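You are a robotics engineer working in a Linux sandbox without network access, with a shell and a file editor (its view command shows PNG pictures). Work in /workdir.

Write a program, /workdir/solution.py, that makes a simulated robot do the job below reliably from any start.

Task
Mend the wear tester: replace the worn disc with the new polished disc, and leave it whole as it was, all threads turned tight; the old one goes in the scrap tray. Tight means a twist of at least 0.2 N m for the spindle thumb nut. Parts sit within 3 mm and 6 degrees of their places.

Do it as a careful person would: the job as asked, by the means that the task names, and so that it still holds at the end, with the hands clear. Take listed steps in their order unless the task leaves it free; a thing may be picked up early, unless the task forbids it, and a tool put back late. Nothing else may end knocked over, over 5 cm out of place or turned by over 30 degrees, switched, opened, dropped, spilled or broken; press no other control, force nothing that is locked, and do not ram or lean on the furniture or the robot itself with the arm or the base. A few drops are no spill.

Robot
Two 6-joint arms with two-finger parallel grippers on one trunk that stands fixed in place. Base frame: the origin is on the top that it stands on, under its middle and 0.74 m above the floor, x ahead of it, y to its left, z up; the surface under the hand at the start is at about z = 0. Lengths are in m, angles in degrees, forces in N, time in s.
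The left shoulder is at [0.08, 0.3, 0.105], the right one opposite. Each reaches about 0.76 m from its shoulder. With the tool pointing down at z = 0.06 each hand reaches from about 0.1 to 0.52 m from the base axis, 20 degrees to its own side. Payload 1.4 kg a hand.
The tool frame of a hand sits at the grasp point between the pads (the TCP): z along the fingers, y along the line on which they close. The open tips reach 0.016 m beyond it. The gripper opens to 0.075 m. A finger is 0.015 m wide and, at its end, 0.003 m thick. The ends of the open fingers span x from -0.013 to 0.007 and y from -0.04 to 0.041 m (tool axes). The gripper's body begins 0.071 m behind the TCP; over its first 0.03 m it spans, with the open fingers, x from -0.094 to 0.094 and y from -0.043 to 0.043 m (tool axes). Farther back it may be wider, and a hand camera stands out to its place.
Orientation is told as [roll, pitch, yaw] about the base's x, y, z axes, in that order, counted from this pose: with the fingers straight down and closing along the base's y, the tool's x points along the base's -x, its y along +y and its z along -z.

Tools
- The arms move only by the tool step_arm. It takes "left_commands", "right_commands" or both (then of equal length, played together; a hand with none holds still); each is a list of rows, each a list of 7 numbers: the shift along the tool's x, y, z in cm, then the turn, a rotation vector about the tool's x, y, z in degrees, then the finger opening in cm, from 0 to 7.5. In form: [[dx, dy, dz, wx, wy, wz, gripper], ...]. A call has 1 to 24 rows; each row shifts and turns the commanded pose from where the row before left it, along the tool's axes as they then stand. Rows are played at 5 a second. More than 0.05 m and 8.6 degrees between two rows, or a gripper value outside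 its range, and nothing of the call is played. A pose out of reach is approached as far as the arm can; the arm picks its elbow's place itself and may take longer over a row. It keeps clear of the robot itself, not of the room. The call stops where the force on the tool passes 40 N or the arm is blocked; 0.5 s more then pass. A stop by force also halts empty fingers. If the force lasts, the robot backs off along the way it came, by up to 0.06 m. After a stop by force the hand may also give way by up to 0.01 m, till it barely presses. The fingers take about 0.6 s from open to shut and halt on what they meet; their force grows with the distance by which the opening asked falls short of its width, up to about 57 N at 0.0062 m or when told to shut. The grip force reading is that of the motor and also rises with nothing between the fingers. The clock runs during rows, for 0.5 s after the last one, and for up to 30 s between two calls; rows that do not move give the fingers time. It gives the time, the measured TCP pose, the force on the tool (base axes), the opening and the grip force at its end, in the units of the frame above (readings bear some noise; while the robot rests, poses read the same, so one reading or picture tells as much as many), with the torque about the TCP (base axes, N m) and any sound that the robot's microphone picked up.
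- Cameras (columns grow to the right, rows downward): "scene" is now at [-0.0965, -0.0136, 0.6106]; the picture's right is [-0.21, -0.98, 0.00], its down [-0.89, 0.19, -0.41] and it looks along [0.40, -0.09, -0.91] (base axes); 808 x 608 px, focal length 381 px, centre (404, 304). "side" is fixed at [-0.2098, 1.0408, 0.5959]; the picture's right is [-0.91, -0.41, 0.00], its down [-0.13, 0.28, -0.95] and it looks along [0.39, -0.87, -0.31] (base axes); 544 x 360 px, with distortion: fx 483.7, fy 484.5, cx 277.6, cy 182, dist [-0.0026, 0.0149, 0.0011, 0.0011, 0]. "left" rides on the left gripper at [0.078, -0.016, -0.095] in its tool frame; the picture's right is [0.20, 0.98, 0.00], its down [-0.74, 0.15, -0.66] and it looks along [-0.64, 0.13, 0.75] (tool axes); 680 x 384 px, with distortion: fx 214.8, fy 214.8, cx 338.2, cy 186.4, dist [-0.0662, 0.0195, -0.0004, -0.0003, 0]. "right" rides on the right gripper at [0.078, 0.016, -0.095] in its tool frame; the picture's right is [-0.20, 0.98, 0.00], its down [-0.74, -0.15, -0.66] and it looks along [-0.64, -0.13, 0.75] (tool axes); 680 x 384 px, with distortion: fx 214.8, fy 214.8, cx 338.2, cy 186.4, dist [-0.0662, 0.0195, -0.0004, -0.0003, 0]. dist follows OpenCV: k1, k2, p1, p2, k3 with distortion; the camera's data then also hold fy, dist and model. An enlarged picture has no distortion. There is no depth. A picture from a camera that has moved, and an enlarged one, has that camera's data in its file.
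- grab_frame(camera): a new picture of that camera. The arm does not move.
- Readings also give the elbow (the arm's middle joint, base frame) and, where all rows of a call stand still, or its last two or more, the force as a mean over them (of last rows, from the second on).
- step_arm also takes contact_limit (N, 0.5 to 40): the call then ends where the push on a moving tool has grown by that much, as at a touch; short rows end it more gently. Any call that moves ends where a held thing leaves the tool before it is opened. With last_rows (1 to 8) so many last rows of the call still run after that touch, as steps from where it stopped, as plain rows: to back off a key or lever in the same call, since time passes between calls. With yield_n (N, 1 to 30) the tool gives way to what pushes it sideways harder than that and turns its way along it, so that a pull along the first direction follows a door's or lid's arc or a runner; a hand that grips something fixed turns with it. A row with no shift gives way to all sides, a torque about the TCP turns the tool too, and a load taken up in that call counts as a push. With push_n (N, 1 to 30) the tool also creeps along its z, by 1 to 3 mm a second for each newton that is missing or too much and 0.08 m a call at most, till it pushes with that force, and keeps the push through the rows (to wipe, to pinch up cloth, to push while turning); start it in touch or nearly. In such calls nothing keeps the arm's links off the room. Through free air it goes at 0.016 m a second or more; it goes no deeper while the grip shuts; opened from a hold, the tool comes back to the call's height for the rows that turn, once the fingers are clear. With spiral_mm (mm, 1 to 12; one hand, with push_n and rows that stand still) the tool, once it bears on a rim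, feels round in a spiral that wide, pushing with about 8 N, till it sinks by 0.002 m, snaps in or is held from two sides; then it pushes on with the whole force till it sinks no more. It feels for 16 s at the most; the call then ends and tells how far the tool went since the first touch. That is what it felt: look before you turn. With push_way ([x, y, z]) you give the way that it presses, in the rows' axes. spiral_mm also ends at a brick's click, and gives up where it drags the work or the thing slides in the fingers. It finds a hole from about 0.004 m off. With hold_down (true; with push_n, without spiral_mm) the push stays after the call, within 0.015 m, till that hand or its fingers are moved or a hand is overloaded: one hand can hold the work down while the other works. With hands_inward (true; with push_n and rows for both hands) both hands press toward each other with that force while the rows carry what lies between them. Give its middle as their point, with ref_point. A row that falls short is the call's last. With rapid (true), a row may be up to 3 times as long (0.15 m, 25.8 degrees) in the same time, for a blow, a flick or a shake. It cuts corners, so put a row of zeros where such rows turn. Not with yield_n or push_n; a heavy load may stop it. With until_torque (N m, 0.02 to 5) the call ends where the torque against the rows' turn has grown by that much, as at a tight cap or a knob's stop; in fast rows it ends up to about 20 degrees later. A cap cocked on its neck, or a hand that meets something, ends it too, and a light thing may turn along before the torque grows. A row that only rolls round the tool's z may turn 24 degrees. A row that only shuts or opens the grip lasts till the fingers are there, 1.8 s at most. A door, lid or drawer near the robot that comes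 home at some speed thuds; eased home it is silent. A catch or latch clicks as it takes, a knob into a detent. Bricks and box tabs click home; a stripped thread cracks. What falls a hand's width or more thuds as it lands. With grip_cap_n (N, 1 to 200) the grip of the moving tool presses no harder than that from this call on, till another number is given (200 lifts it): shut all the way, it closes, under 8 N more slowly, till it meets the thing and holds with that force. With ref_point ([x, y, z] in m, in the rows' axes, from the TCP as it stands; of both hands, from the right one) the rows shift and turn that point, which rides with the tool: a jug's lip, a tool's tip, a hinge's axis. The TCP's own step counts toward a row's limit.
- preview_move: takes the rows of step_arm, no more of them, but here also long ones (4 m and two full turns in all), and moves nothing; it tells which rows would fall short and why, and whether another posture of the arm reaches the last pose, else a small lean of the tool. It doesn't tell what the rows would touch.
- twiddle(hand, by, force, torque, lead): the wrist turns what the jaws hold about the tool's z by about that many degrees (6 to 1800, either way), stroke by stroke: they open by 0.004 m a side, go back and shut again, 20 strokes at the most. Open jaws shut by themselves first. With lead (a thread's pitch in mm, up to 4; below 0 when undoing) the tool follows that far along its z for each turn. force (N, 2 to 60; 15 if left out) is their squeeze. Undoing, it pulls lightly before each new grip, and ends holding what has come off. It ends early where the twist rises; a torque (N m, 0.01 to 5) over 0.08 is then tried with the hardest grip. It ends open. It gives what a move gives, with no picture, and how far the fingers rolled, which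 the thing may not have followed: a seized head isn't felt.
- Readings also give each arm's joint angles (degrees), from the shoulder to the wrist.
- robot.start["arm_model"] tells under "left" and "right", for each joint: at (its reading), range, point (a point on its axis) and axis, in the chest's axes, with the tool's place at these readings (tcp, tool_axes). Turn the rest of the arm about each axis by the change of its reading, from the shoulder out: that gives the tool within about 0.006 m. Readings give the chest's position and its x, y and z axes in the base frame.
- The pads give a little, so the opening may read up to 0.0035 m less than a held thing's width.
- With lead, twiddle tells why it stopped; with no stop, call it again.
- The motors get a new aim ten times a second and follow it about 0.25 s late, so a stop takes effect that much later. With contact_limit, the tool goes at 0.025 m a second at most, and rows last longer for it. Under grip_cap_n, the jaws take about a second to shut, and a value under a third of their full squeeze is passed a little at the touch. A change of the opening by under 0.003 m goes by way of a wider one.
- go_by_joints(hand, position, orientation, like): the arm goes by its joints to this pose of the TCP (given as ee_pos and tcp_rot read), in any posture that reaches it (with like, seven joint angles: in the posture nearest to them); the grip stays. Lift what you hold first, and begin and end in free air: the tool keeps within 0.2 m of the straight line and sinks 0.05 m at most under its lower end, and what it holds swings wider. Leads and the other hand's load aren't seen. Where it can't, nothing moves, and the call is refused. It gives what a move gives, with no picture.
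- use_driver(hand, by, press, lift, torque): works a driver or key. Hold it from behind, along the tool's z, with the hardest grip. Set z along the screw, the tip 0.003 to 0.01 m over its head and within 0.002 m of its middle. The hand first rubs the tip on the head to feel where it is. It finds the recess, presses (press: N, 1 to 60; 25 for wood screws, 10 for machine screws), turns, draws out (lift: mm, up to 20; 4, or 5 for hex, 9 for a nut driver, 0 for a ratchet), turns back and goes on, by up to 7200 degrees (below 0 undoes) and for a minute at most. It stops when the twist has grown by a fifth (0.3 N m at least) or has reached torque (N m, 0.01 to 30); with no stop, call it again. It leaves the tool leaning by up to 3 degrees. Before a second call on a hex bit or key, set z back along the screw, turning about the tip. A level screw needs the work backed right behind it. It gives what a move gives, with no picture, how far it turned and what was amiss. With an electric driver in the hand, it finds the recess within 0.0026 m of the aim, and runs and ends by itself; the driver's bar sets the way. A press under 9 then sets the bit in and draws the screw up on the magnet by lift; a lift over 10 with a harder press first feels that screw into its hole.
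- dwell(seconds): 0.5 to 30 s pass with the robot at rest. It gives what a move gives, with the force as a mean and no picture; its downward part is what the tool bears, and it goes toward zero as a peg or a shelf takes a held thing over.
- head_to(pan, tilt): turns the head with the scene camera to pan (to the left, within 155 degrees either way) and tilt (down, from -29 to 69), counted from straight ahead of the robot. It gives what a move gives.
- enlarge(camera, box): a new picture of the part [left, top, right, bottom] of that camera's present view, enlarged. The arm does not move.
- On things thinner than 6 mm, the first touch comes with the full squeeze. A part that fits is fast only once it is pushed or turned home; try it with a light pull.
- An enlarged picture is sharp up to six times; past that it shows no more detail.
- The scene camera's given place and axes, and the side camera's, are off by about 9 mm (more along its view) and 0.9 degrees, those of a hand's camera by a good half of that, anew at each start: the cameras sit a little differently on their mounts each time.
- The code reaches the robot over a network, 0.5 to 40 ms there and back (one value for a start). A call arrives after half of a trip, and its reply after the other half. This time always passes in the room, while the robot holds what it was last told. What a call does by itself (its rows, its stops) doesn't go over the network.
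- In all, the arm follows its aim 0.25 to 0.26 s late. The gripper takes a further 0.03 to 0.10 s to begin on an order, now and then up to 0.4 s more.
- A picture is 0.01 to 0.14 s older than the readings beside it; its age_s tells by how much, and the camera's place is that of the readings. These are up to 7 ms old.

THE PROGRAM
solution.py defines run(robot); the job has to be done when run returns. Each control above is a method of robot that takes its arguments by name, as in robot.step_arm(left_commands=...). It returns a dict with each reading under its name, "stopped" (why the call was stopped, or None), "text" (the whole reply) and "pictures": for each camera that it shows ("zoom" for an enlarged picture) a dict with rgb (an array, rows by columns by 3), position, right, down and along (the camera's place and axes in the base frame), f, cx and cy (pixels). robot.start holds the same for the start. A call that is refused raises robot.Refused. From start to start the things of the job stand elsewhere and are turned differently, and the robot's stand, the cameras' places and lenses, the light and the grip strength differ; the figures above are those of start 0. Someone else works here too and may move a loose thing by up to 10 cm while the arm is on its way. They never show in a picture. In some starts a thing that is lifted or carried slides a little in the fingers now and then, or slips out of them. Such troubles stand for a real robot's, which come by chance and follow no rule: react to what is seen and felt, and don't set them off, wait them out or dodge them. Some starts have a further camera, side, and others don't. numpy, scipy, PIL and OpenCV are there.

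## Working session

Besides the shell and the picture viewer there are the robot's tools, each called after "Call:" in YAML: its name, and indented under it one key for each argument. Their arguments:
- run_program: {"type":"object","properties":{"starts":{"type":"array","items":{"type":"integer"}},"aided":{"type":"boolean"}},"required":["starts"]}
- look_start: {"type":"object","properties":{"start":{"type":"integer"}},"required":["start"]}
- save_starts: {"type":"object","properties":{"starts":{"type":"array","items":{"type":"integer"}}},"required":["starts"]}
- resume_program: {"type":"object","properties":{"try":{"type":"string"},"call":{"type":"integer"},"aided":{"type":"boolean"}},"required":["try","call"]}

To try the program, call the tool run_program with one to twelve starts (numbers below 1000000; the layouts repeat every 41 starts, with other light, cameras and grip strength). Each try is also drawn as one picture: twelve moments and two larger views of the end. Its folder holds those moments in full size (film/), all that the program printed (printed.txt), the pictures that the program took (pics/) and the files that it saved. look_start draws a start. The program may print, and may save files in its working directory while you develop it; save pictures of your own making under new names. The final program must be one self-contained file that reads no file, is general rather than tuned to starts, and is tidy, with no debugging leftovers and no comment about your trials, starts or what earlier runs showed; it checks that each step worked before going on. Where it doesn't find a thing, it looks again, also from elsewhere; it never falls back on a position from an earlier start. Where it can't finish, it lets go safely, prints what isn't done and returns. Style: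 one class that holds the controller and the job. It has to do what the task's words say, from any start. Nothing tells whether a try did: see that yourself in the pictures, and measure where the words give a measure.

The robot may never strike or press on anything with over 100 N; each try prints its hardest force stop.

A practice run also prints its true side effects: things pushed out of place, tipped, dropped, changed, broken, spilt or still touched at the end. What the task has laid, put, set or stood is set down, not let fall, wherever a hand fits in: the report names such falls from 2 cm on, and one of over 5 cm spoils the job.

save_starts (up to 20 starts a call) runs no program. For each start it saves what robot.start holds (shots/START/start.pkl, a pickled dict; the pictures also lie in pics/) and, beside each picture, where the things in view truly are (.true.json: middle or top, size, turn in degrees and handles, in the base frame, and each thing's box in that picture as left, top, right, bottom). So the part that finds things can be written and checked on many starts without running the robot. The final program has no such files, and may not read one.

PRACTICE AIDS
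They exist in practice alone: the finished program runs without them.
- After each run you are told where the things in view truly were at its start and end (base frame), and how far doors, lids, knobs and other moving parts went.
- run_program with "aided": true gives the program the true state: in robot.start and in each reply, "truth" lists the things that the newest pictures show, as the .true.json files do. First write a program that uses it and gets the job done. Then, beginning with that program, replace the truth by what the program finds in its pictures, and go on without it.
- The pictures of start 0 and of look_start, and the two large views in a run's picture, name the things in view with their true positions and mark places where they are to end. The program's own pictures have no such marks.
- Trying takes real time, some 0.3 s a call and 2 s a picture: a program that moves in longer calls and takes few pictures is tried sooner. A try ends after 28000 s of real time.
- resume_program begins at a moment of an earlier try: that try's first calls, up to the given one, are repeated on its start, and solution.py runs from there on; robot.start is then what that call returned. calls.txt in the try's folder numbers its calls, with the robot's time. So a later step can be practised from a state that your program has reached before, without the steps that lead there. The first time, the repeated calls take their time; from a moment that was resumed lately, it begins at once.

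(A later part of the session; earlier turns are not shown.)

```bash
cd /workdir/dev; cat p4_things.py p5_arms.py p6_table.py
```

```text
@lru_cache
def finger_solids(gap):
    """Both fingers in the tool frame, with the outline that the hand's own camera sees."""
    tip_in, tip_out, tip_far = (6.9, 0, 16), (6.85, 3.16, 14.2), (-5.75, 0, 15.8)
    bend, shoulder, root_far = (7.2, 7.6, -11.6), (7.2, 23.5, -49.6), (-49.4, 0, -44.5)
    middle = (-25.6, 0, -11.6)
    solids = []
    for side in (-1, 1):
        def place(*points):
            return [(x, side * (gap / MM / 2 + y), z) for x, y, z in points]
        solids += [solid(place(tip_in, tip_out, tip_far, bend, middle, (7.2, 0, -11.6), (-20, 7.6, -11.6)), DARK,
                         [place(tip_out, bend), place(tip_in, tip_far), place(tip_far, middle)]),
                   solid(place(bend, middle, (7.2, 0, -11.6), shoulder, root_far, (7.2, 0, -62), (7.2, 26, -62),
                               (-60, 0, -62), (-60, 22, -62)), DARK,
                         [place(bend, (7.2, 21.1, -43.9)), place(middle, (-42.3, 0, -34.6))])]
    return solids


GRIPPER_BODY = [block(-94, 8, -46, 46, -100, -67, DARK, edges=False), cylinder(32, -165, -100, DARK, -44, edges='')]
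CAMERA_BODY = [block(8, 98, -40, 40, -125, -72, DARK, edges=False)]
BACKDROP = [block(-2000, 2000, -2000, 2000, 300, 320, PALE, edges=False),
            block(-400, -380, -2000, 2000, -2000, 300, PALE, edges=False)]
TABLE = ([block(-2000, 2000, -2000, 2000, -20, 0, GREEN, edges=False)], np.eye(4))
POLE = (np.zeros(3), 0.6 * UP, 0.05)
FINGERTIP = np.array([1, 0, 16]) * MM
WIDE_OPEN, FINGER_ROOM = 75 * MM, 10 * MM
MOST_LAG = np.array([15 * MM] * 3 + [4 * DEG] * 3)


@lru_cache
def hand_cloud(gap):
    return np.vstack([surface_points(finger_solids(gap), 8 * MM), surface_points(GRIPPER_BODY + CAMERA_BODY, 0.02)])


def thing(solids, outline, height, colour, symmetry, width=0, tips=0, leans=()):
    """A thing with its origin on its foot. outline: (x0, x1, y0, y1) from above; symmetry: the turn
    that leaves it the same (0 if round). A part is gripped across its width with the fingertips
    at the height tips, the tool leaning by one of leans (the best first)."""
    return NS(solids=solids, outline=np.array(outline) * MM, height=height * MM, colour=colour,
              symmetry=symmetry, width=width * MM, tips=tips * MM, leans=leans)


def round_part(solids, radius, height, colour, tips, leans):
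    return thing(solids, (-radius, radius) * 2, height, colour, 0, 2 * radius, tips, leans)


def bore(radius, z):
    return solid([], METAL, rings=[(0, 0, z, radius)])


# The tester's frame: origin on the table under the spindle, x along the bridge toward the pin.
THINGS = {
    'tester': thing([block(-99.7, 119.7, -67, 56.7, 4.5, 44, WHITE, 4, 1.8),
                     solid([], DARK, rings=[(0, 0, 45.9, 38.5)], wire=1.9),
                     solid([], STRIPE, [[(-60, -66.8, 35.6), (80, -66.8, 35.6)]], wire=1.0),
                     cylinder(10.8, 44, 93, DARK, -72, 'foot side'), cylinder(10.8, 44, 93, DARK, 88, 'foot side'),
                     cylinder(4, 93, 109, METAL, -72, ''), cylinder(6, 93, 109, METAL, 88, ''),
                     cylinder(20, 44, 58, METAL, edges=''), cylinder(4, 58, 82, METAL, edges='')],
                    (-100, 120, -67, 57), 44, WHITE, 360),
    'stand': thing([block(-42, 42, -42, 42, 2.4, 4.5, DARK, 2, 0.7), cylinder(20, 4.5, 16, DARK, edges='')],
                   (-42, 42, -42, 42), 16, DARK, 90),
    'tray': thing([block(-59, 59, -59, 59, 0, 4, RED, edges=False)]
                  + [block(*wall, 0, 27.5, RED, 0.5, 0.8) for a, b in ((-60, -54), (54, 60))
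                     for wall in ((a, b, -60, 60), (-60, 60, a, b))], (-60, 60, -60, 60), 28, RED, 90),
    'weight': round_part([cylinder(24, 0, 24, YELLOW, bevel=0.8)], 24, 24, YELLOW, 3, (20, 25, 30, 35)),
    'pin': thing([cone(4.9, 5, 0.8, 0, METAL), cylinder(4.9, 5, 58.6, METAL, edges=''), hexagon(21, 58.6, 69.8, DARK),
                  cylinder(3.9, 69.8, 100, METAL, edges='side'), cone(3.9, 100, 2.75, 102, METAL)],
                 (-12, 12, -12, 12), 102, DARK, 60, 21, 54, (20, 25, 30, 15, 35)),
    'bridge': thing([block(-94, 94, -14, 14, 0.3, 11.8, RED, 7), cylinder(10.7, 11.8, 24, BRASS, 15, 'foot side')],
                    (-94, 94, -14, 14), 24, RED, 360, 28, 1.5, (0, 5, 10)),
    'nut': round_part([cylinder(9, 0, 4.3, BRASS, edges=''), cylinder(12.9, 4.3, 15, BRASS), bore(5, 15)],
                      13.3, 15, BRASS, 4.5, (0,)),
    'washer': round_part([cylinder(14, 0, 8, BLUE, bevel=0.6), bore(4.5, 8)], 14, 8, BLUE, 0.8, (0, 5, 10)),
    'worn disc': round_part([cylinder(29, 0, 8, METAL, bevel=0.8), bore(4.7, 8)], 29, 8, BROWN, -1,
                            (10, 17, 24, 30, 3)),
    'new disc': round_part([cylinder(29, 0.6, 8.2, METAL, bevel=0.8), bore(4.4, 8)], 29, 8, PALE, -3,
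                           (8, 15, 0, 22, -10, -20, -30)),
}

# (part, what it sits on): x and z of its seat, and the height at which it comes free (mm).
SEATS = {('weight', 'pin'): (0, 70, 102), ('pin', 'bridge'): (15, -27, 24), ('bridge', 'tester'): (8, 93, 109),
         ('nut', 'tester'): (0, 74, 83.5), ('washer', 'tester'): (0, 66, 83.5), ('worn disc', 'tester'): (0, 58, 83.5),
         ('new disc', 'tester'): (0, 58, 83.5), ('new disc', 'stand'): (0, 16, 24), ('worn disc', 'tray'): (0, 4, 28)}
AS_FOUND = {'weight': 'pin', 'pin': 'bridge', 'bridge': 'tester', 'nut': 'tester', 'washer': 'tester',
            'worn disc': 'tester', 'new disc': 'stand'}
STEPS = [('weight', 'table'), ('bridge', 'table'), ('nut', 'table'), ('washer', 'table'), ('worn disc', 'tray'),
         ('new disc', 'tester'), ('washer', 'tester'), ('nut', 'tester'), ('bridge', 'tester'), ('weight', 'pin')]
PITCH, THREAD, NUT_OPENING = 1.25 * MM, 8 * MM, 56 * MM
PRESS = 16 * MM  # the most that the aim leads a load that is set down; the joints give about 1 N a millimetre
TIGHT = 0.45  # N m as read, which includes the joints' friction
LEVELS = np.array([0, 4, 44, 58, 66, 105]) * MM  # of the faces on which a dropped part can come to rest
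MOST_LEAN = 38  # beyond this the gripper's body meets the table
# The pin stays in the bridge's bush. How far its tip is under the bridge, by what bears the bridge:
BUSH = SEATS['pin', 'bridge'][0] * MM
PIN_DROP = {'tester': 27 * MM, 'table': 0.0, 'hand': 34.6 * MM}


def seat(name, support):
    x, z, _ = SEATS[name, support]
    return shift(x * MM, 0, z * MM)


def engagement(name, support):
    """How far a part has to rise to come free of its support."""
    _, z, free = SEATS.get((name, support), (0, 0, 0))
    return (free - z) * MM


def grip_on(part, lean, tips):
    """The tool's pose in a part's frame, heading along its x, the lowest fingertip at the height tips."""
    T = turn(y=-lean) @ FINGERS_DOWN
    return at(T, (tips + 6 * MM * np.sin(abs(lean) * DEG)) * UP - T[:3, :3] @ FINGERTIP)


def centred(held, part, width):
    """A part's pose in the tool frame once the fingers have pushed it to their middle and squared it."""
    height = np.clip(carry(inv(held), [0, 0, 0])[2], 0, part.height) if width == part.width else part.height / 2
    axis = held[:3, 2] * ((1, 0, 1) if width == part.width else (0, 1, 0))
    X = motion([0, 0, 0, *np.cross(held[:3, 2], unit(axis))]) @ at(held, 0)
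    if part.symmetry:
        X = X @ turn(z=-wrap(np.arctan2(X[1, 0], X[1, 1]) / DEG, min(part.symmetry, 180)))
    return at(X, carry(held, height * UP) * (1, 0, 1)) @ shift(z=-height)


def middle(part, T):
    return carry(T, part.height / 2 * UP)


def lowest(solids, T):
    return corners_of([(solids, T)])[:, 2].min()


def flipped(part, T):
    return T @ shift(z=part.height) @ turn(x=180)


def tipped(T, pivot, angle):
    """T turned about a point so that its z axis leans further from the vertical by this angle."""
    hinge = unit(np.cross(UP, T[:3, 2]) + 1e-9 * T[:3, 1])
    return shift(*pivot) @ turn(*angle * hinge) @ shift(*-pivot) @ T


def settled(part, T):
    """The pose near T in which a thing stands or lies on a level face, if there is one."""
    if tilt_of(T) > 90 and part is not THINGS['nut'] and not part.symmetry:
        T = flipped(part, T)
    off = wrap(tilt_of(T), 90)
    if abs(off) < 10:
        T = tipped(T, middle(part, T), -off)
    low = T[2, 3] if tilt_of(T) < 1 else lowest(part.solids, T)
    drop = min(low - LEVELS, key=abs)
    return raised(T, -drop) if abs(drop) < 10 * MM else T


def lies(part):
    """The ways in which a round part may lie, as poses about its middle."""
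    ways = [turn()] + [turn(z=yaw) @ turn(y=25) for yaw in range(0, 360, 90)]
    ways += [turn(z=yaw) @ turn(y=90) for yaw in range(0, 180, 30)]
    ways = [way @ shift(z=-part.height / 2) for way in ways]
    return ways + [flipped(part, way) for way in ways if part is THINGS['nut']]


def grips_around(part, T):
    """Tool poses that take a round part lying anyhow, across it or end to end, each with the width gripped."""
    waist = T @ shift(z=(9.6 * MM if part is THINGS['nut'] else part.height / 2))
    closings = [((waist @ turn(z=spin))[:3, 1], part.width) for spin in range(0, 360, 15)]
    closings += [(sign * T[:3, 2], part.height) for sign in (1, -1)]
    for y, width in closings:
        if abs(y[2]) < 0.45:
            straight = shift(*waist[:3, 3])
            z = unit(y * y[2] - UP)
            straight[:3, :3] = np.transpose([np.cross(y, z), y, z])
            for lean in np.linspace(-MOST_LEAN, MOST_LEAN, 9):
                tool = straight @ turn(y=lean) @ shift(z=-7 * MM)
                tips = min(lowest([solid], tool) for solid in finger_solids(width)[::2])
                yield raised(tool, max(lowest(part.solids, T) + MM - tips, 0)), width


def resting_grip(part, held):
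    """How to set down a part that has the pose held in the tool frame: upright if the tool can lean that far,
    else on its side. Gives the tool's pose over the spot, and the part's tilt then."""
    if held[2, 2] > 0 and part is not THINGS['nut'] and not part.symmetry:
        held = flipped(part, held)
    tool = inv(held)
    over = 180 - tilt_of(tool)
    tilt = next(over - lean for rest in (0, 90, 180) for lean in [np.clip(over - rest, -MOST_LEAN, MOST_LEAN)]
                if abs(over - lean - rest) < 18)
    if tilt < 1:
        return tool, 0.0
    tool = tipped(tool, np.zeros(3), tilt)
    return shift(*-middle(part, tool @ held)[:2], -lowest(part.solids, tool @ held)) @ tool, tilt

# ---------------------------------------------------------------- the arms

def arm_geometry(model, chest):
    """Link lengths and joint limits from the robot's own description of an arm."""
    points, angles = np.array(model['point']) + chest, model['at']
    tool_z = np.array(model['tool_axes'][2])
    tcp = np.array(model['tcp']) + chest
    upper, fore = points[3] - points[1], points[4] - points[3]
    drop = (points[5] - points[4]) @ tool_z
    return NS(base=points[0] * (1, 1, 0), shoulder=(np.hypot(*(points[1] - points[0])[:2]), points[1][2]),
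              upper=np.linalg.norm(upper), fore=np.linalg.norm(fore), drop=drop,
              wrist=np.array(model['tool_axes']) @ (points[4] + drop * tool_z - tcp) * (1, 0, 1),
              crook=angles[1] + angles[3] - np.arctan2(np.hypot(*fore[:2]), fore[2]) / DEG,
              limits=np.array(model['range'])[[1, 3, 4]], roll=model['range'][6][1])


def posture(arm, T):
    """For a tool pose: the least room to a joint's end (degrees), the wrist's roll and the joints' places."""
    wrist = carry(T, arm.wrist)
    bearing = np.arctan2(*(wrist - arm.base)[1::-1])
    plane = turn(z=bearing / DEG)
    pitch, lean, roll = Rotation.from_matrix((inv(plane) @ T @ FINGERS_DOWN)[:3, :3]).as_euler('YXZ')
    outward = plane[:3, 0]
    shoulder = arm.base + arm.shoulder[0] * outward + arm.shoulder[1] * UP
    knuckle = wrist + arm.drop * (np.sin(pitch) * outward + np.cos(pitch) * UP)
    reach = np.linalg.norm(knuckle - shoulder)
    if not abs(arm.upper - arm.fore) + 0.02 < reach < arm.upper + arm.fore - 0.004:
        return NS(room=-90.0, roll=roll / DEG, joints=np.array([shoulder, shoulder, knuckle, wrist]))
    slope = np.arctan2((knuckle - shoulder) @ outward, (knuckle - shoulder) @ UP)
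    upper = slope - np.arccos((arm.upper ** 2 + reach ** 2 - arm.fore ** 2) / (2 * arm.upper * reach))
    fore = slope + np.arccos((arm.fore ** 2 + reach ** 2 - arm.upper ** 2) / (2 * arm.fore * reach))
    angles = np.array([upper / DEG, (fore - upper) / DEG + arm.crook, 180 + (pitch - fore) / DEG - arm.crook])
    room = min(*(angles - arm.limits[:, 0]), *(arm.limits[:, 1] - angles),
               80 - abs(lean) / DEG, arm.roll - abs(roll) / DEG)
    elbow = shoulder + arm.upper * (np.sin(upper) * outward + np.cos(upper) * UP)
    return NS(room=room, roll=roll / DEG, joints=np.array([shoulder, elbow, knuckle, wrist]))


def nominal_mount(hand):
    """The hand camera's pose in the tool frame, as built."""
    s = 1 if hand == 'right' else -1
    T = shift(0.078, 0.016 * s, -0.095)
    axes = [[-0.2048 * s, 0.9788, 0], [-0.7394, -0.1543 * s, -0.6554], [-0.6414, -0.1346 * s, 0.7553]]
    T[:3, :3] = Rotation.from_matrix(np.transpose(axes)).as_matrix()
    return T


def polar(arm, T):
    """A tool pose as bearing, radius and height about the arm's base, then pitch, side lean and roll."""
    x, y, z = T[:3, 3] - arm.base
    bearing = np.arctan2(y, x) / DEG
    angles = Rotation.from_matrix((turn(z=-bearing) @ T @ FINGERS_DOWN)[:3, :3]).as_euler('YXZ', degrees=True)
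    return np.r_[bearing, np.hypot(x, y), z, angles]


def from_polar(arm, q):
    return (shift(*arm.base) @ turn(z=q[0]) @ shift(q[1], 0, q[2]) @ turn(y=q[3]) @ turn(x=q[4]) @ turn(z=q[5])
            @ FINGERS_DOWN)


# ---------------------------------------------------------------- the table seen from above

CELL = 4 * MM
GRID = np.stack(np.meshgrid(np.arange(-0.2, 0.8, CELL), np.arange(-0.9, 0.8, CELL), [0.0], indexing='ij'), -1)[:, :, 0]


def cell_values(field, points):
    index = np.clip(((points[..., :2] - GRID[0, 0, :2]) / CELL).round().astype(int), 0, np.array(field.shape) - 1)
    return field[index[..., 0], index[..., 1]]


def likeness(colours, colour):
    """1 for this colour in brighter or dimmer light, toward 0 for others."""
    ratio = np.log((colours + 20.0) / (np.array(colour) + 20.0))
    light = ratio.mean(-1)
    tolerance = 0.085 if colour == GREEN else 0.13 + 0.15 * np.ptp(np.log(colour))
    return np.exp(-np.sum((ratio - light[..., None]) ** 2, -1) / tolerance ** 2 - (light / 0.7) ** 2)


def outline_mask(view, clouds):
    """The pixels covered by the convex hulls of these point clouds."""
    mask = np.zeros(view.size[::-1], np.uint8)
    for cloud in clouds:
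        cloud = cloud[(cloud - view.pose[:3, 3]) @ view.pose[:3, 2] > 0.01]
        if len(cloud):
            pixels = np.clip(project(view, cloud), -3000, 3000).round().astype(np.int32)
            cv2.fillConvexPoly(mask, cv2.convexHull(pixels), 1)
    return mask


def in_sight(view, hidden, height):
    """For each cell of a level plane, its pixel and whether the view shows it."""
    pixels = project(view, GRID + height * UP)
    ahead = (GRID - view.pose[:3, 3]) @ view.pose[:3, 2] > 0.05
    return pixels, ahead & in_picture(view, pixels) & (sample(hidden, pixels) == 0)


def white_balance(view, hidden):
    """The gains that give the table its own green."""
    pixels, seen = in_sight(view, hidden, 0.0)
    near = seen & (np.abs(GRID[..., 0] - 0.2) < 0.2) & (np.abs(GRID[..., 1] + 0.1) < 0.4)
    return GREEN / np.median(sample(view.rgb, pixels)[near], axis=0) if near.any() else np.ones(3)


def top_view(view, hidden, height):
    """The colours on a level plane, cell by cell, and which cells are in sight."""
    pixels, seen = in_sight(view, hidden, height)
    return sample(view.rgb, pixels) * white_balance(view, hidden), seen


def likely_places(view, hidden, thing, count):
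    """Poses on the table where something of this thing's colour and outline stands free."""
    colours, seen = top_view(view, hidden, thing.height / 2)
    bare = likeness(colours, GREEN)
    inside = np.where(seen, (likeness(colours, thing.colour) + 1 - bare) / 2, 0.35).astype(np.float32)
    around = np.where(seen, bare, 0.5).astype(np.float32)
    centre, half = thing.outline.reshape(2, 2).mean(1), np.ptp(thing.outline.reshape(2, 2), axis=1) / 2
    rim = 4 * MM + min(thing.height, 0.05) / 3
    n = int((np.linalg.norm(half) + 2 * rim + 0.02) / CELL)
    offsets = np.stack(np.meshgrid(*[np.arange(-n, n + 1) * CELL] * 2, indexing='ij'), -1)
    yaws, scores = np.arange(0, min(thing.symmetry, 180) or 1, 7.5), []
    for yaw in yaws:
        local = offsets @ turn(z=yaw)[:2, :2]
        out = (np.abs(local) - half).max(-1) if thing.symmetry else np.linalg.norm(local, axis=-1) - half[0]
        core, ring = (out < 0).astype(np.float32), ((out > rim) & (out < rim + 14 * MM)).astype(np.float32)
        freedom = np.maximum(cv2.filter2D(around, -1, ring / ring.sum()), 0)
        scores.append(cv2.filter2D(inside, -1, core / core.sum()) * freedom ** 0.7)
    score = np.max(scores, 0)
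    peaks = np.argwhere((score == maximum_filter(score, 11)) & (score > max(0.3, 0.7 * score.max())))
    places = []
    for i, j in sorted(peaks, key=lambda peak: -score[tuple(peak)])[:count]:
        yaw = yaws[np.argmax([s[i, j] for s in scores])]
        places += [shift(*GRID[i, j]) @ turn(z=yaw + flip) @ shift(*-centre)
                   for flip in ((0, 180) if thing.symmetry == 360 else (0,))]
    return places


def zoom_box(view, points, most=5.0):
    """A box of the picture's own shape around these points."""
    pixels = np.clip(project(view, points), 0, view.size)
    scale = np.clip((np.ptp(pixels, axis=0) / view.size).max(), 1 / most, 1.0)
    corner = np.clip((pixels.min(0) + pixels.max(0) - scale * view.size) / 2, 0, (1 - scale) * view.size)
    return [int(round(v)) for v in (*corner, *(corner + scale * view.size))]


def padded(points, margin):
    return np.vstack([points + sign * margin * axis for axis in np.eye(3) for sign in (-1, 1)])


def sightings(view, earlier, hidden, thing, near):
    """Pixels where something of this thing's size and colour shows, the likeliest first. It has to be absent
    from the earlier pictures or, with none, to differ from the table."""
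    def soft(rgb):
        return np.log(cv2.GaussianBlur(rgb, (0, 0), 1.0) + 20)

    colours = view.rgb * white_balance(view, hidden)
    novelty = 1 - likeness(colours, GREEN)
    if earlier:
        changes = [soft(view.rgb) - soft(rgb) for rgb in earlier]
        novelty = np.min([np.linalg.norm(d - 0.7 * d.mean(-1, keepdims=True), axis=-1) for d in changes], 0) / 0.2
    shiny = np.isnan(thing.solids[0].colour[0])
    score = np.minimum(novelty, 1) * (hidden == 0) * (0.1 + shiny + likeness(colours, thing.colour))
    radius = view.f[0] * thing.width / 2 / np.linalg.norm(near - view.pose[:3, 3])
    score = cv2.GaussianBlur(score.astype(np.float32), (0, 0), 0.6 * radius)
    peaks = np.argwhere((score == maximum_filter(score, int(2 * radius))) & (score > 0.2 * score.max()))
    far = np.linalg.norm((back_project(view, peaks[:, ::-1], 0.02) - near)[:, :2], axis=1)
    return peaks[np.argsort(-score[tuple(peaks.T)] / (1 + (far / 0.25) ** 2)), ::-1].astype(float)
```

```bash
cd /workdir/dev; sed -n 1,470p p7_job.py
```

```text
# ---------------------------------------------------------------- the job

class WearTesterRepair:
    """Strips the tester, swaps its disc and builds it up again.

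    Poses are kept in the base frame as the scene camera sees it. Each hand's readings are corrected
    by what its own camera shows. A step that goes wrong raises RuntimeError and is tried again.
    """

    def __init__(self, robot):
        self.robot = robot
        self.right, self.left = self.hands = [self.make_hand(name) for name in ('right', 'left')]
        self.active = self.right
        self.pin_known, self.tight = False, True
        self.nut_rise, self.misses = 0.0, 0
        self.first_pictures = []
        self.scene_error = np.eye(4)
        self.places = {name: ('lost', np.eye(4)) for name in THINGS}
        self.places.update({name: (support, seat(name, support)) for name, support in AS_FOUND.items()})
        self.table = np.zeros(GRID.shape[:2])
        self.stray = np.ones(GRID.shape[:2])
        self.note(robot.start)
        for hand in self.hands:
            hand.aim = hand.read
            hand.home = hand.read

    def make_hand(self, name):
        start = self.robot.start
        return NS(name=name, arm=arm_geometry(start['arm_model'][name], np.array(start['chest position'])),
                  lens=start['pictures'][name], mount=nominal_mount(name), offset=np.zeros(3), skew=np.eye(4),
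                  errors={}, trim=np.zeros(6), opening=WIDE_OPEN, holds=None, width=0.0)

    # ------------------------------------------------------------ readings and moves

    def note(self, reply):
        for hand in self.hands:
            if hand.name + '_ee_pos' in reply:
                hand.read = shift(*reply[hand.name + '_ee_pos'])
                hand.read[:3, :3] = Rotation.from_euler('xyz', reply[hand.name + '_tcp_rot'], degrees=True).as_matrix()
                hand.read = hand.read @ FINGERS_DOWN
                hand.gap = reply[hand.name + '_finger_gap']
                hand.twist = reply[hand.name + '_ft_torque'][2]
        return reply

    def skew_at(self, hand, T):
        plane = turn(z=polar(hand.arm, T)[0])
        return plane @ hand.skew @ inv(plane)

    def pose(self, hand):
        """Where the tool truly is."""
        return at(self.skew_at(hand, hand.read) @ hand.read, hand.read[:3, 3] + hand.offset)

    def as_read(self, hand, T):
        """What the readings say when the tool truly is at T."""
        T = at(T, T[:3, 3] - hand.offset)
        return at(inv(self.skew_at(hand, T)) @ T, T[:3, 3])

    def learn_pose(self, hand, T):
        """Notes that the tool truly is at T, and remembers the readings' error hereabouts."""
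        plane = turn(z=polar(hand.arm, hand.read)[0])
        hand.offset = T[:3, 3] - hand.read[:3, 3]
        hand.skew = at(inv(plane) @ T @ inv(hand.read) @ plane, 0)
        hand.errors = {xy: error for xy, error in hand.errors.items() if np.linalg.norm(T[:2, 3] - xy) > 0.08}
        hand.errors[tuple(T[:2, 3])] = hand.offset, hand.skew

    def expect_error(self, hand, T):
        """Takes on the readings' error that was seen nearest to T."""
        if hand.errors:
            hand.offset, hand.skew = hand.errors[min(hand.errors, key=lambda xy: np.linalg.norm(T[:2, 3] - xy))]

    def play(self, hand, rows, **options):
        """Plays rows; after a stop the robot's aim is where the tool stands."""
        self.active = hand
        for first in range(0, len(rows), 24):
            reply = self.note(self.robot.step_arm(**{hand.name + '_commands': rows[first:first + 24]}, **options))
            if reply['stopped'] or any('out of reach' in key for key in reply):
                hand.aim, hand.trim = hand.read, np.zeros(6)
                return False
        return True

    def follow(self, hand, aims, pace=8 * MM, rest=1, **options):
        """Takes the robot's aim through these poses by at most pace a row; tells whether it got to the end."""
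        rows, swing = [], min(pace * 6, (20 if options.get('rapid') else 8) * DEG)
        for aim in aims:
            d = difference(aim, hand.aim)
            count = int(max(np.linalg.norm(d[:3]) / pace, np.linalg.norm(d[3:]) / swing)) + 1
            poses = [blend(hand.aim, aim, k / count) for k in range(count + 1)]
            for A, B in zip(poses, poses[1:]):
                step = inv(A) @ B
                rows.append([*step[:3, 3] * 100, *rotvec(step) / DEG, hand.opening * 100])
            hand.aim = aim
        rows += [[0] * 6 + [hand.opening * 100]] * rest
        ended = self.play(hand, [[float(v) for v in row] for row in rows], **options)
        self.check_hold(hand)
        return ended

    def drive(self, hand, goals, pace=8 * MM, rest=1, **options):
        """Like follow, but for true poses of the tool."""
        return self.follow(hand, [nudged(self.as_read(hand, goal), hand.trim) for goal in goals], pace, rest, **options)

    def move(self, hand, goals, pace=8 * MM, **options):
        if not self.drive(hand, goals, pace, **options):
            raise RuntimeError(f'the {hand.name} arm was stopped on its way')

    def descend(self, hand, goal, tolerance=1 * MM, tries=3, height_counts=True):
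        """Comes down on the goal and takes up the joints' lag, at the last with a hop."""
        lags = []
        for attempt in range(tries):
            lags.append(np.clip(difference(hand.aim, hand.read), -MOST_LAG, MOST_LAG))
            hand.trim = lags[-1] if attempt < 2 else np.r_[(lags[1] + lags[-1])[:2] / 2, lags[1][2:]]
            self.move(hand, [raised(goal, 10 * MM)] * (attempt > 1) + [goal], 6 * MM)
            miss = difference(goal, self.pose(hand))
            if np.linalg.norm(miss * (1, 1, 0.7 if height_counts else 0.2, 0.05, 0.05, 0.05)) < tolerance:
                break
            if np.linalg.norm(miss[3:]) < 0.6 * DEG:
                goal = at(self.pose(hand), goal[:3, 3])
        return miss

    def set_fingers(self, hand, opening):
        hand.opening = min(opening, WIDE_OPEN)
        self.follow(hand, [], rest=3)

    def grip(self, hand, name, width):
        self.set_fingers(hand, 0.0)
        hand.width = width
        if abs(hand.gap - width + 0.5 * MM) > 4 * MM:
            self.lose(name)

    def check_hold(self, hand):
        if hand.holds and hand.gap < hand.width / 2:
            name, hand.holds = hand.holds, None
            self.lose(name, 'slipped out of the fingers')

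    # ------------------------------------------------------------ what is where

    def root(self, name):
        """The thing that stands on the table and bears this one (or a hand, or 'lost')."""
        support = self.places[name][0]
        return name if support == 'table' else self.root(support) if support in THINGS else support

    def where(self, name):
        support, local = self.places[name]
        if support in THINGS:
            return self.where(support) @ local
        holder = [hand for hand in self.hands if hand.name == support]
        return self.pose(holder[0]) @ local if holder else local

    def lose(self, name, how='is not where it was'):
        self.places[name] = ('lost', self.where(name))
        raise RuntimeError(f'the {name} {how}')

    def astray(self, name):
        """Whether a thing lies about otherwise than upright on the table."""
        support, T = self.places[name]
        return support == 'table' and (tilt_of(T) > 1 or T[2, 3] > 10 * MM)

    def bodies(self, root):
        return [(THINGS[name].solids, self.where(name)) for name in self.places if self.root(name) == root]

    def standing(self, but=None):
        """All bodies on the table, but those of one root."""
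        return [body for name, (support, _) in self.places.items() if support == 'table' and name != but
                for body in self.bodies(name)]

    def assign(self, name, support, local):
        self.places[name] = (support, local)
        if name == 'bridge' and self.places['pin'][0] == 'bridge':
            drop = PIN_DROP.get(support, PIN_DROP['hand'])
            self.places['pin'] = ('bridge', shift(BUSH, 0, -drop) @ turn(z=yaw_of(self.places['pin'][1])))

    def extent(self, name):
        """How far a part, with what it bears and what goes through it, reaches below and above its foot."""
        bodies = [(THINGS[name].solids, np.eye(4))]
        bodies += [(THINGS[other].solids, local) for other, (support, local) in self.places.items() if support == name]
        heights = corners_of(bodies)[:, 2]
        return max(-heights.min(), 0.0), max(heights.max(), engagement(name, self.places[name][0]))

    def gripper(self, hand):
        return finger_solids(hand.gap) + GRIPPER_BODY, self.pose(hand)

    def links(self, hand, read):
        """The arm as segments with their radii."""
        joints = [hand.arm.base, *posture(hand.arm, read).joints]
        return list(zip(joints, joints[1:], (0.05, 0.055, 0.05, 0.045)))

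    # ------------------------------------------------------------ looking

    def picture(self, camera, box=None):
        if box is None:
            return self.robot.grab_frame(camera=camera)['pictures'][camera]
        return self.robot.enlarge(camera=camera, box=box)['pictures']['zoom']

    def scene_view(self, box=None):
        view = make_view(self.picture('scene', box))
        view.pose = self.scene_error @ view.pose
        return view

    def hand_view(self, hand, points=None):
        """A picture by the hand's camera, enlarged on these points."""
        lens = make_view(hand.lens, self.pose(hand) @ hand.mount)
        return make_view(self.picture(hand.name, None if points is None else zoom_box(lens, points)), lens.pose)

    def fit(self, view, bodies, others, pivot, sigma, search, spacing=2.5 * MM):
        return fit_shapes([view], bodies, others, pivot, np.array(sigma), search, spacing)

    def calibrate(self, hand):
        """Finds how the camera sits on the hand from the outline of the open fingers."""
        fingers = self.gripper(hand)
        outline = np.vstack([line for solid in fingers[0] for line in solid.lines])
        view = self.hand_view(hand, padded(carry(fingers[1], outline), 8 * MM))
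        found = self.fit(view, [(fingers[0] + BACKDROP, fingers[1])], [], fingers[1], [0.004] * 3 + [0.006] * 3,
                         0.012, 1.5 * MM)
        if found.share > 0.6:
            hand.mount = inv(fingers[1]) @ inv(found.motion) @ fingers[1] @ hand.mount

    def introduce(self, hand):
        """Before a hand's first work: ties its readings to the scene by a look at the tester from afar."""
        if not hand.errors:
            self.set_fingers(hand, WIDE_OPEN)
            self.calibrate(hand)
            self.look_out(hand, polar(hand.arm, self.where('tester'))[0])
            if not any(self.look_at(hand, 'tester', search) for search in (0.03, 0.06, 0.1)):
                self.lose('tester')

    def hidden(self, view, bodies, margin=12 * MM):
        """Pixels of a view that the robot or these bodies cover."""
        clouds = [padded(carry(T, solid.corners), margin) for solids, T in bodies for solid in solids]
        clouds += [padded(np.array([POLE[0], 0.3 * UP]), 1.4 * POLE[2])]
        for hand in self.hands:
            solids, T = self.gripper(hand)
            clouds += [padded(carry(T, solid.corners), 5 * MM) for solid in solids]
            if np.linalg.norm(view.pose[:3, 3] - T[:3, 3]) > 0.15:
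                clouds += [padded(np.array([a, b]), 1.2 * radius) for a, b, radius in self.links(hand, hand.read)]
                clouds += [corners_of([(CAMERA_BODY, T)] + self.bodies(hand.name))]
        return outline_mask(view, clouds)

    def survey(self):
        """Notes where the table is bare and where things other than the job's stand; gives the picture."""
        view = self.scene_view()
        colours, seen = top_view(view, self.hidden(view, self.standing()), 0.0)
        bare = cv2.medianBlur(likeness(colours, GREEN).astype(np.float32), 3) > 0.3
        self.table[seen] = np.where(bare, 1, -1)[seen]
        self.map_strays()
        self.overview = NS(**{**vars(view), 'rgb': None})
        return view.rgb

    def map_strays(self):
        stray = cv2.morphologyEx((self.table < 0).astype(np.uint8), cv2.MORPH_OPEN, np.ones((5, 5))) > 0
        self.stray = (distance_transform_edt(~stray) - distance_transform_edt(stray)) * CELL

    def enter(self, name, T):
        """Notes a thing that was found; the table that it hides no longer counts as taken by a stray."""
        self.assign(name, 'table', T)
        covered = outline_mask(self.overview, [padded(corners_of(self.bodies(name)), 12 * MM)])
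        self.table[(sample(covered, project(self.overview, GRID)) > 0) & (self.table < 0)] = 0
        self.map_strays()

    def view_by(self, hand, points=None):
        """A picture by a hand's camera, or the scene's if there is no hand, enlarged on these points."""
        if hand:
            return self.hand_view(hand, points)
        return self.scene_view(None if points is None else zoom_box(self.overview, points))

    def spot(self, name, hand=None):
        """Looks for a thing that stands upright anywhere on the table."""
        wide, last = self.view_by(hand), self.places[name]
        others = self.standing() + [self.gripper(each) for each in self.hands]
        hidden = self.hidden(wide, self.standing())
        self.assign(name, 'table', np.eye(4))
        shape = self.bodies(name)
        self.places[name] = last

        def fit_at(view, T, sigma, search):
            found = self.fit(view, [(solids, T @ local) for solids, local in shape] + [TABLE], others, T, sigma, search)
            return found, found.motion @ T

        guesses = [fit_at(wide, T, [0.02, 0.02, 0.008, 0.01, 0.01, 0.12], 0.02)
                   for T in likely_places(wide, hidden, THINGS[name], 4)]
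        guesses = [(found.merit, T) for found, T in guesses if abs(found.d[2]) < 0.035]
        if not guesses:
            return False
        T = max(guesses, key=lambda guess: guess[0])[1]
        view = self.view_by(hand, padded(carry(T, corners_of(shape)), 0.025))
        found, T = fit_at(view, T, [0.01] * 3 + [0.02, 0.02, 0.05], 0.01)
        if found.share < 0.55 or found.count < 25:
            return False
        if name == 'tester' and not hand and not self.right.errors:
            self.scene_error = upright(T, 0) @ inv(T) @ self.scene_error
        else:
            T = at(T, back_project(view, project(view, T[:3, 3]), 0.0)[0])
        self.enter(name, upright(T, 0))
        return True

    def identify(self, name, view, guesses, sigma, search):
        """How a round part lies, by the best fit from these guesses, or None."""
        part = THINGS[name]
        others = self.standing(name) + [self.gripper(hand) for hand in self.hands] + [TABLE]
        fits = [(self.fit(view, [(part.solids, T)], others, shift(*middle(part, T)), sigma, search, 1.5 * MM), T)
                for T in guesses]
        fits = [(found.merit, found.motion @ T) for found, T in fits if found.share > 0.5 and found.count > 20]
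        return max(fits, key=lambda fit: fit[0])[1] if fits else None

    def resting_poses(self, name, view, pixel):
        """The poses in which a round part that shows at this pixel is borne by the table or a thing."""
        part, ground = THINGS[name], self.standing() + [TABLE]
        for way in lies(part):
            for level in LEVELS:
                centre = back_project(view, pixel, level - lowest(part.solids, way))[0]
                foot = np.r_[centre[:2], level]
                below, above = distance_to_bodies(np.array([foot - MM * UP, foot + 3 * MM * UP]), ground)
                if below < 5 * MM and abs(above - 3 * MM) < 1.5 * MM:
                    yield shift(*centre) @ way

    def search(self, name, hand=None):
        """Looks for a round part that may lie anyhow and anywhere, and makes sure of it from close by."""
        part, wide, last = THINGS[name], self.view_by(hand), self.places[name]
        known = [(THINGS[other].solids, self.where(other)) for other in AS_FOUND if self.root(other) in THINGS]
        hidden = self.hidden(wide, self.standing() if hand and name.endswith('disc') else known, 2 * MM)
        for pixel in sightings(wide, [] if hand else self.first_pictures, hidden, part, last[1][:3, 3])[:4]:
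            guesses = list(self.resting_poses(name, wide, pixel))
            if not guesses or min(np.linalg.norm(guesses[0][:3, 3] - each.arm.base) for each in self.hands) > 0.6:
                continue
            view = self.view_by(hand, padded(guesses[0][None, :3, 3], part.width / 2 + 0.03))
            T = self.identify(name, view, guesses, [0.008, 0.008, 0.002, 0.15, 0.15, 0.25], 0.014)
            if T is not None:
                self.enter(name, settled(part, T))
                if self.examine(name):
                    return True
                self.places[name] = last
                if hand:
                    break
        return False

    def examine(self, name):
        """Takes a close look at how a loose round part lies; tells whether it is there."""
        part, centre = THINGS[name], middle(THINGS[name], self.where(name))
        hand = self.right if np.linalg.norm(centre - self.right.arm.base) < 0.5 else self.left
        self.make_way(hand)
        bearing, radius, height = polar(hand.arm, shift(*centre))[:3]
        posts = [self.reachable(hand, from_polar(hand.arm, [bearing, max(radius, 0.17), height + rise, 0, 0, 0]))
                 for rise in np.arange(0.07, 0.2, 0.02)]
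        hand.opening = WIDE_OPEN
        self.hover(hand, next((T for T in posts if self.clearance(hand, T, hand_cloud(WIDE_OPEN), self.obstacles(hand))[0]
                               > 0.02), posts[-1]))
        self.look_beside(hand, name, 0.028)
        guesses = [self.where(name)] + [shift(*centre) @ way for way in lies(part)]
        view = self.hand_view(hand, padded(centre[None], part.width / 2 + 0.025))
        T = self.identify(name, view, guesses, [0.01, 0.01, 0.004, 0.15, 0.15, 0.25], 0.022)
        if T is not None:
            self.enter(name, settled(part, T))
            self.learn_pose(hand, raised(self.pose(hand), (middle(part, self.where(name)) - middle(part, T))[2]))
        return T is not None

    def spot_on_seat(self, name):
        """Looks by a hand's camera whether a lost part sits on one of its seats, or is perched above it."""
        last = self.where(name)
        for support in (support for part, support in SEATS if part == name and self.root(support) in THINGS):
            hand = self.left if support == 'tray' else self.right
            home = raised(seat(name, support), self.nut_rise * (name == 'nut'))
            if np.linalg.norm((self.where(support) @ home - last)[:2, 3]) > 0.05:
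                continue
            self.make_way(hand)
            self.assign(name, support, home)
            grasp = self.plan_grasp(name, 'table', [hand]).grasp
            over = raised(self.where(name) @ grasp, engagement(name, support) + self.extent(name)[1] + 0.02)
            self.assign(name, 'lost', last)
            hand.opening = WIDE_OPEN
            self.hover_over(hand, support, over)
            for local in (home, raised(seat(name, support), engagement(name, support))):
                self.assign(name, support, local)
                if self.sits(hand, name):
                    return True
            self.assign(name, 'lost', last)
        return False

    def find(self, name):
        """Looks for a thing; where it doesn't show, with the arms elsewhere and by the right hand's camera."""
        if name in AS_FOUND and self.spot_on_seat(name):
            return
        look = self.spot if THINGS[name].symmetry else self.search
        if look(name):
            return
        if self.right.errors:
            self.make_way(self.right)
        for bearing in (-45, 45, 0, 80):
            self.look_out(self.right, bearing)
            if look(name) or look(name, self.right):
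                return
        raise RuntimeError(f'the {name} is nowhere to be seen')

    def look_out(self, hand, bearing):
        self.hover(hand, from_polar(hand.arm, [bearing, 0.2, 0.21, -20, 0, 0]))

    def look_beside(self, hand, name, search):
        """For a part that lies loose on the tester: corrects the hand's pose by the tester."""
        if self.places[name][0] == 'table' and lowest(THINGS[name].solids, self.where(name)) > 0.03:
            self.look_at(hand, 'tester', search)

    def look_at(self, hand, name, search=0.006):
        """Corrects the hand's pose, and the place of a thing on the table, by the hand's camera.
        The thing may be off by search."""
        self.look_beside(hand, name, search)
        root = self.root(name)
        bodies, T, thing = self.bodies(root), self.where(root), THINGS[root]
        view = self.hand_view(hand, padded(corners_of(bodies), search + 0.002))
        others = self.standing(root) + [self.gripper(hand)] + self.bodies(hand.name)
        if search < 0.01:
            sigma = [0.003, 0.003, 0.002, 0.012, 0.012, 0.02]
        else:
            sigma = [0.01, 0.01, 0.004, 0.02, 0.02, 0.06] if thing.width else [search / 3] * 3 + [0.05] * 3
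        if self.astray(root):
            sigma[3:] = 0.05, 0.05, 0.08
        found = self.fit(view, bodies + [TABLE], others, at(turn(z=yaw_of(T)), middle(thing, T) + thing.height / 2 * UP),
                         sigma, search, 1.2 * MM if thing.width else 2.5 * MM)
        if found.share < 0.5 or found.count < 25:
            return False
        seen = found.motion @ T
        if root != 'tester':
            T = settled(thing, seen) if self.astray(root) else upright(seen, T[2, 3])
            self.places[root] = ('table', T)
        self.learn_pose(hand, T @ inv(seen) @ self.pose(hand))
        return True

    def look_at_part(self, hand, name, pivot, sigma, search):
        """Where the hand's camera sees a part that is thought to sit on its support, or None."""
        T = self.where(name)
        bodies = [(THINGS[name].solids, T)]
        view = self.hand_view(hand, padded(corners_of(bodies), search + 0.006))
        others = [body for body in self.standing() if body[0] is not THINGS[name].solids]
        found = self.fit(view, bodies, others + [self.gripper(hand), TABLE], pivot, sigma, search, 1.2 * MM)
        return found.motion @ T if found.share > 0.4 and found.count > 20 else None

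    def sits(self, hand, name):
        """Whether the hand's camera sees a part where it is thought to be."""
        T = self.where(name)
        if self.places[name][0] == 'tray':
            return self.look_at_part(hand, name, T, [0.015, 0.015, 0.002, 0.02, 0.02, 0.01], 0.03) is not None
        seen = self.look_at_part(hand, name, T, [0.0007, 0.0007, 0.001, 0.01, 0.01, 0.005], 0.0)
        return seen is not None and abs(seen[2, 3] - T[2, 3]) < 3 * MM and tilt_of(seen) < 5

    def check_seat(self, hand, name):
        """Makes sure that a part sits where it was put."""
        self.look_at(hand, name)
        if not self.sits(hand, name):
            self.lose(name)
        if name == 'bridge':
            self.look_at_pin(hand)

    def look_at_pin(self, hand):
        """Notes how the pin leans in its bush."""
        bush = self.where('bridge') @ shift(BUSH, 0, 12 * MM)
        seen = self.look_at_part(hand, 'pin', bush, [0.0002, 0.0002, 0.0002, 0.02, 0.02, 0.2], 0.005)
        self.pin_known = seen is not None
        if self.pin_known:
            self.places['pin'] = ('bridge', inv(self.where('bridge')) @ seen)

    def look_at_load(self, hand):
        """Corrects how the held part sits in the fingers."""
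        name = hand.holds
        T = self.where(name)
        bodies = [(THINGS[name].solids, T)]
        others = [body for body in self.bodies(hand.name) if body[0] is not THINGS[name].solids]
        view = self.hand_view(hand, padded(corners_of(bodies), 0.008))
        pivot = self.pose(hand)
        found = self.fit(view, bodies, others + self.standing() + [self.gripper(hand), TABLE], pivot,
                         [0.002, 0.0007, 0.002, 0.01, 0.04, 0.01], 0.005, 1.2 * MM)
        if found.share > 0.45 and found.count > 20:
            self.places[name] = (hand.name, inv(pivot) @ found.motion @ T)
```

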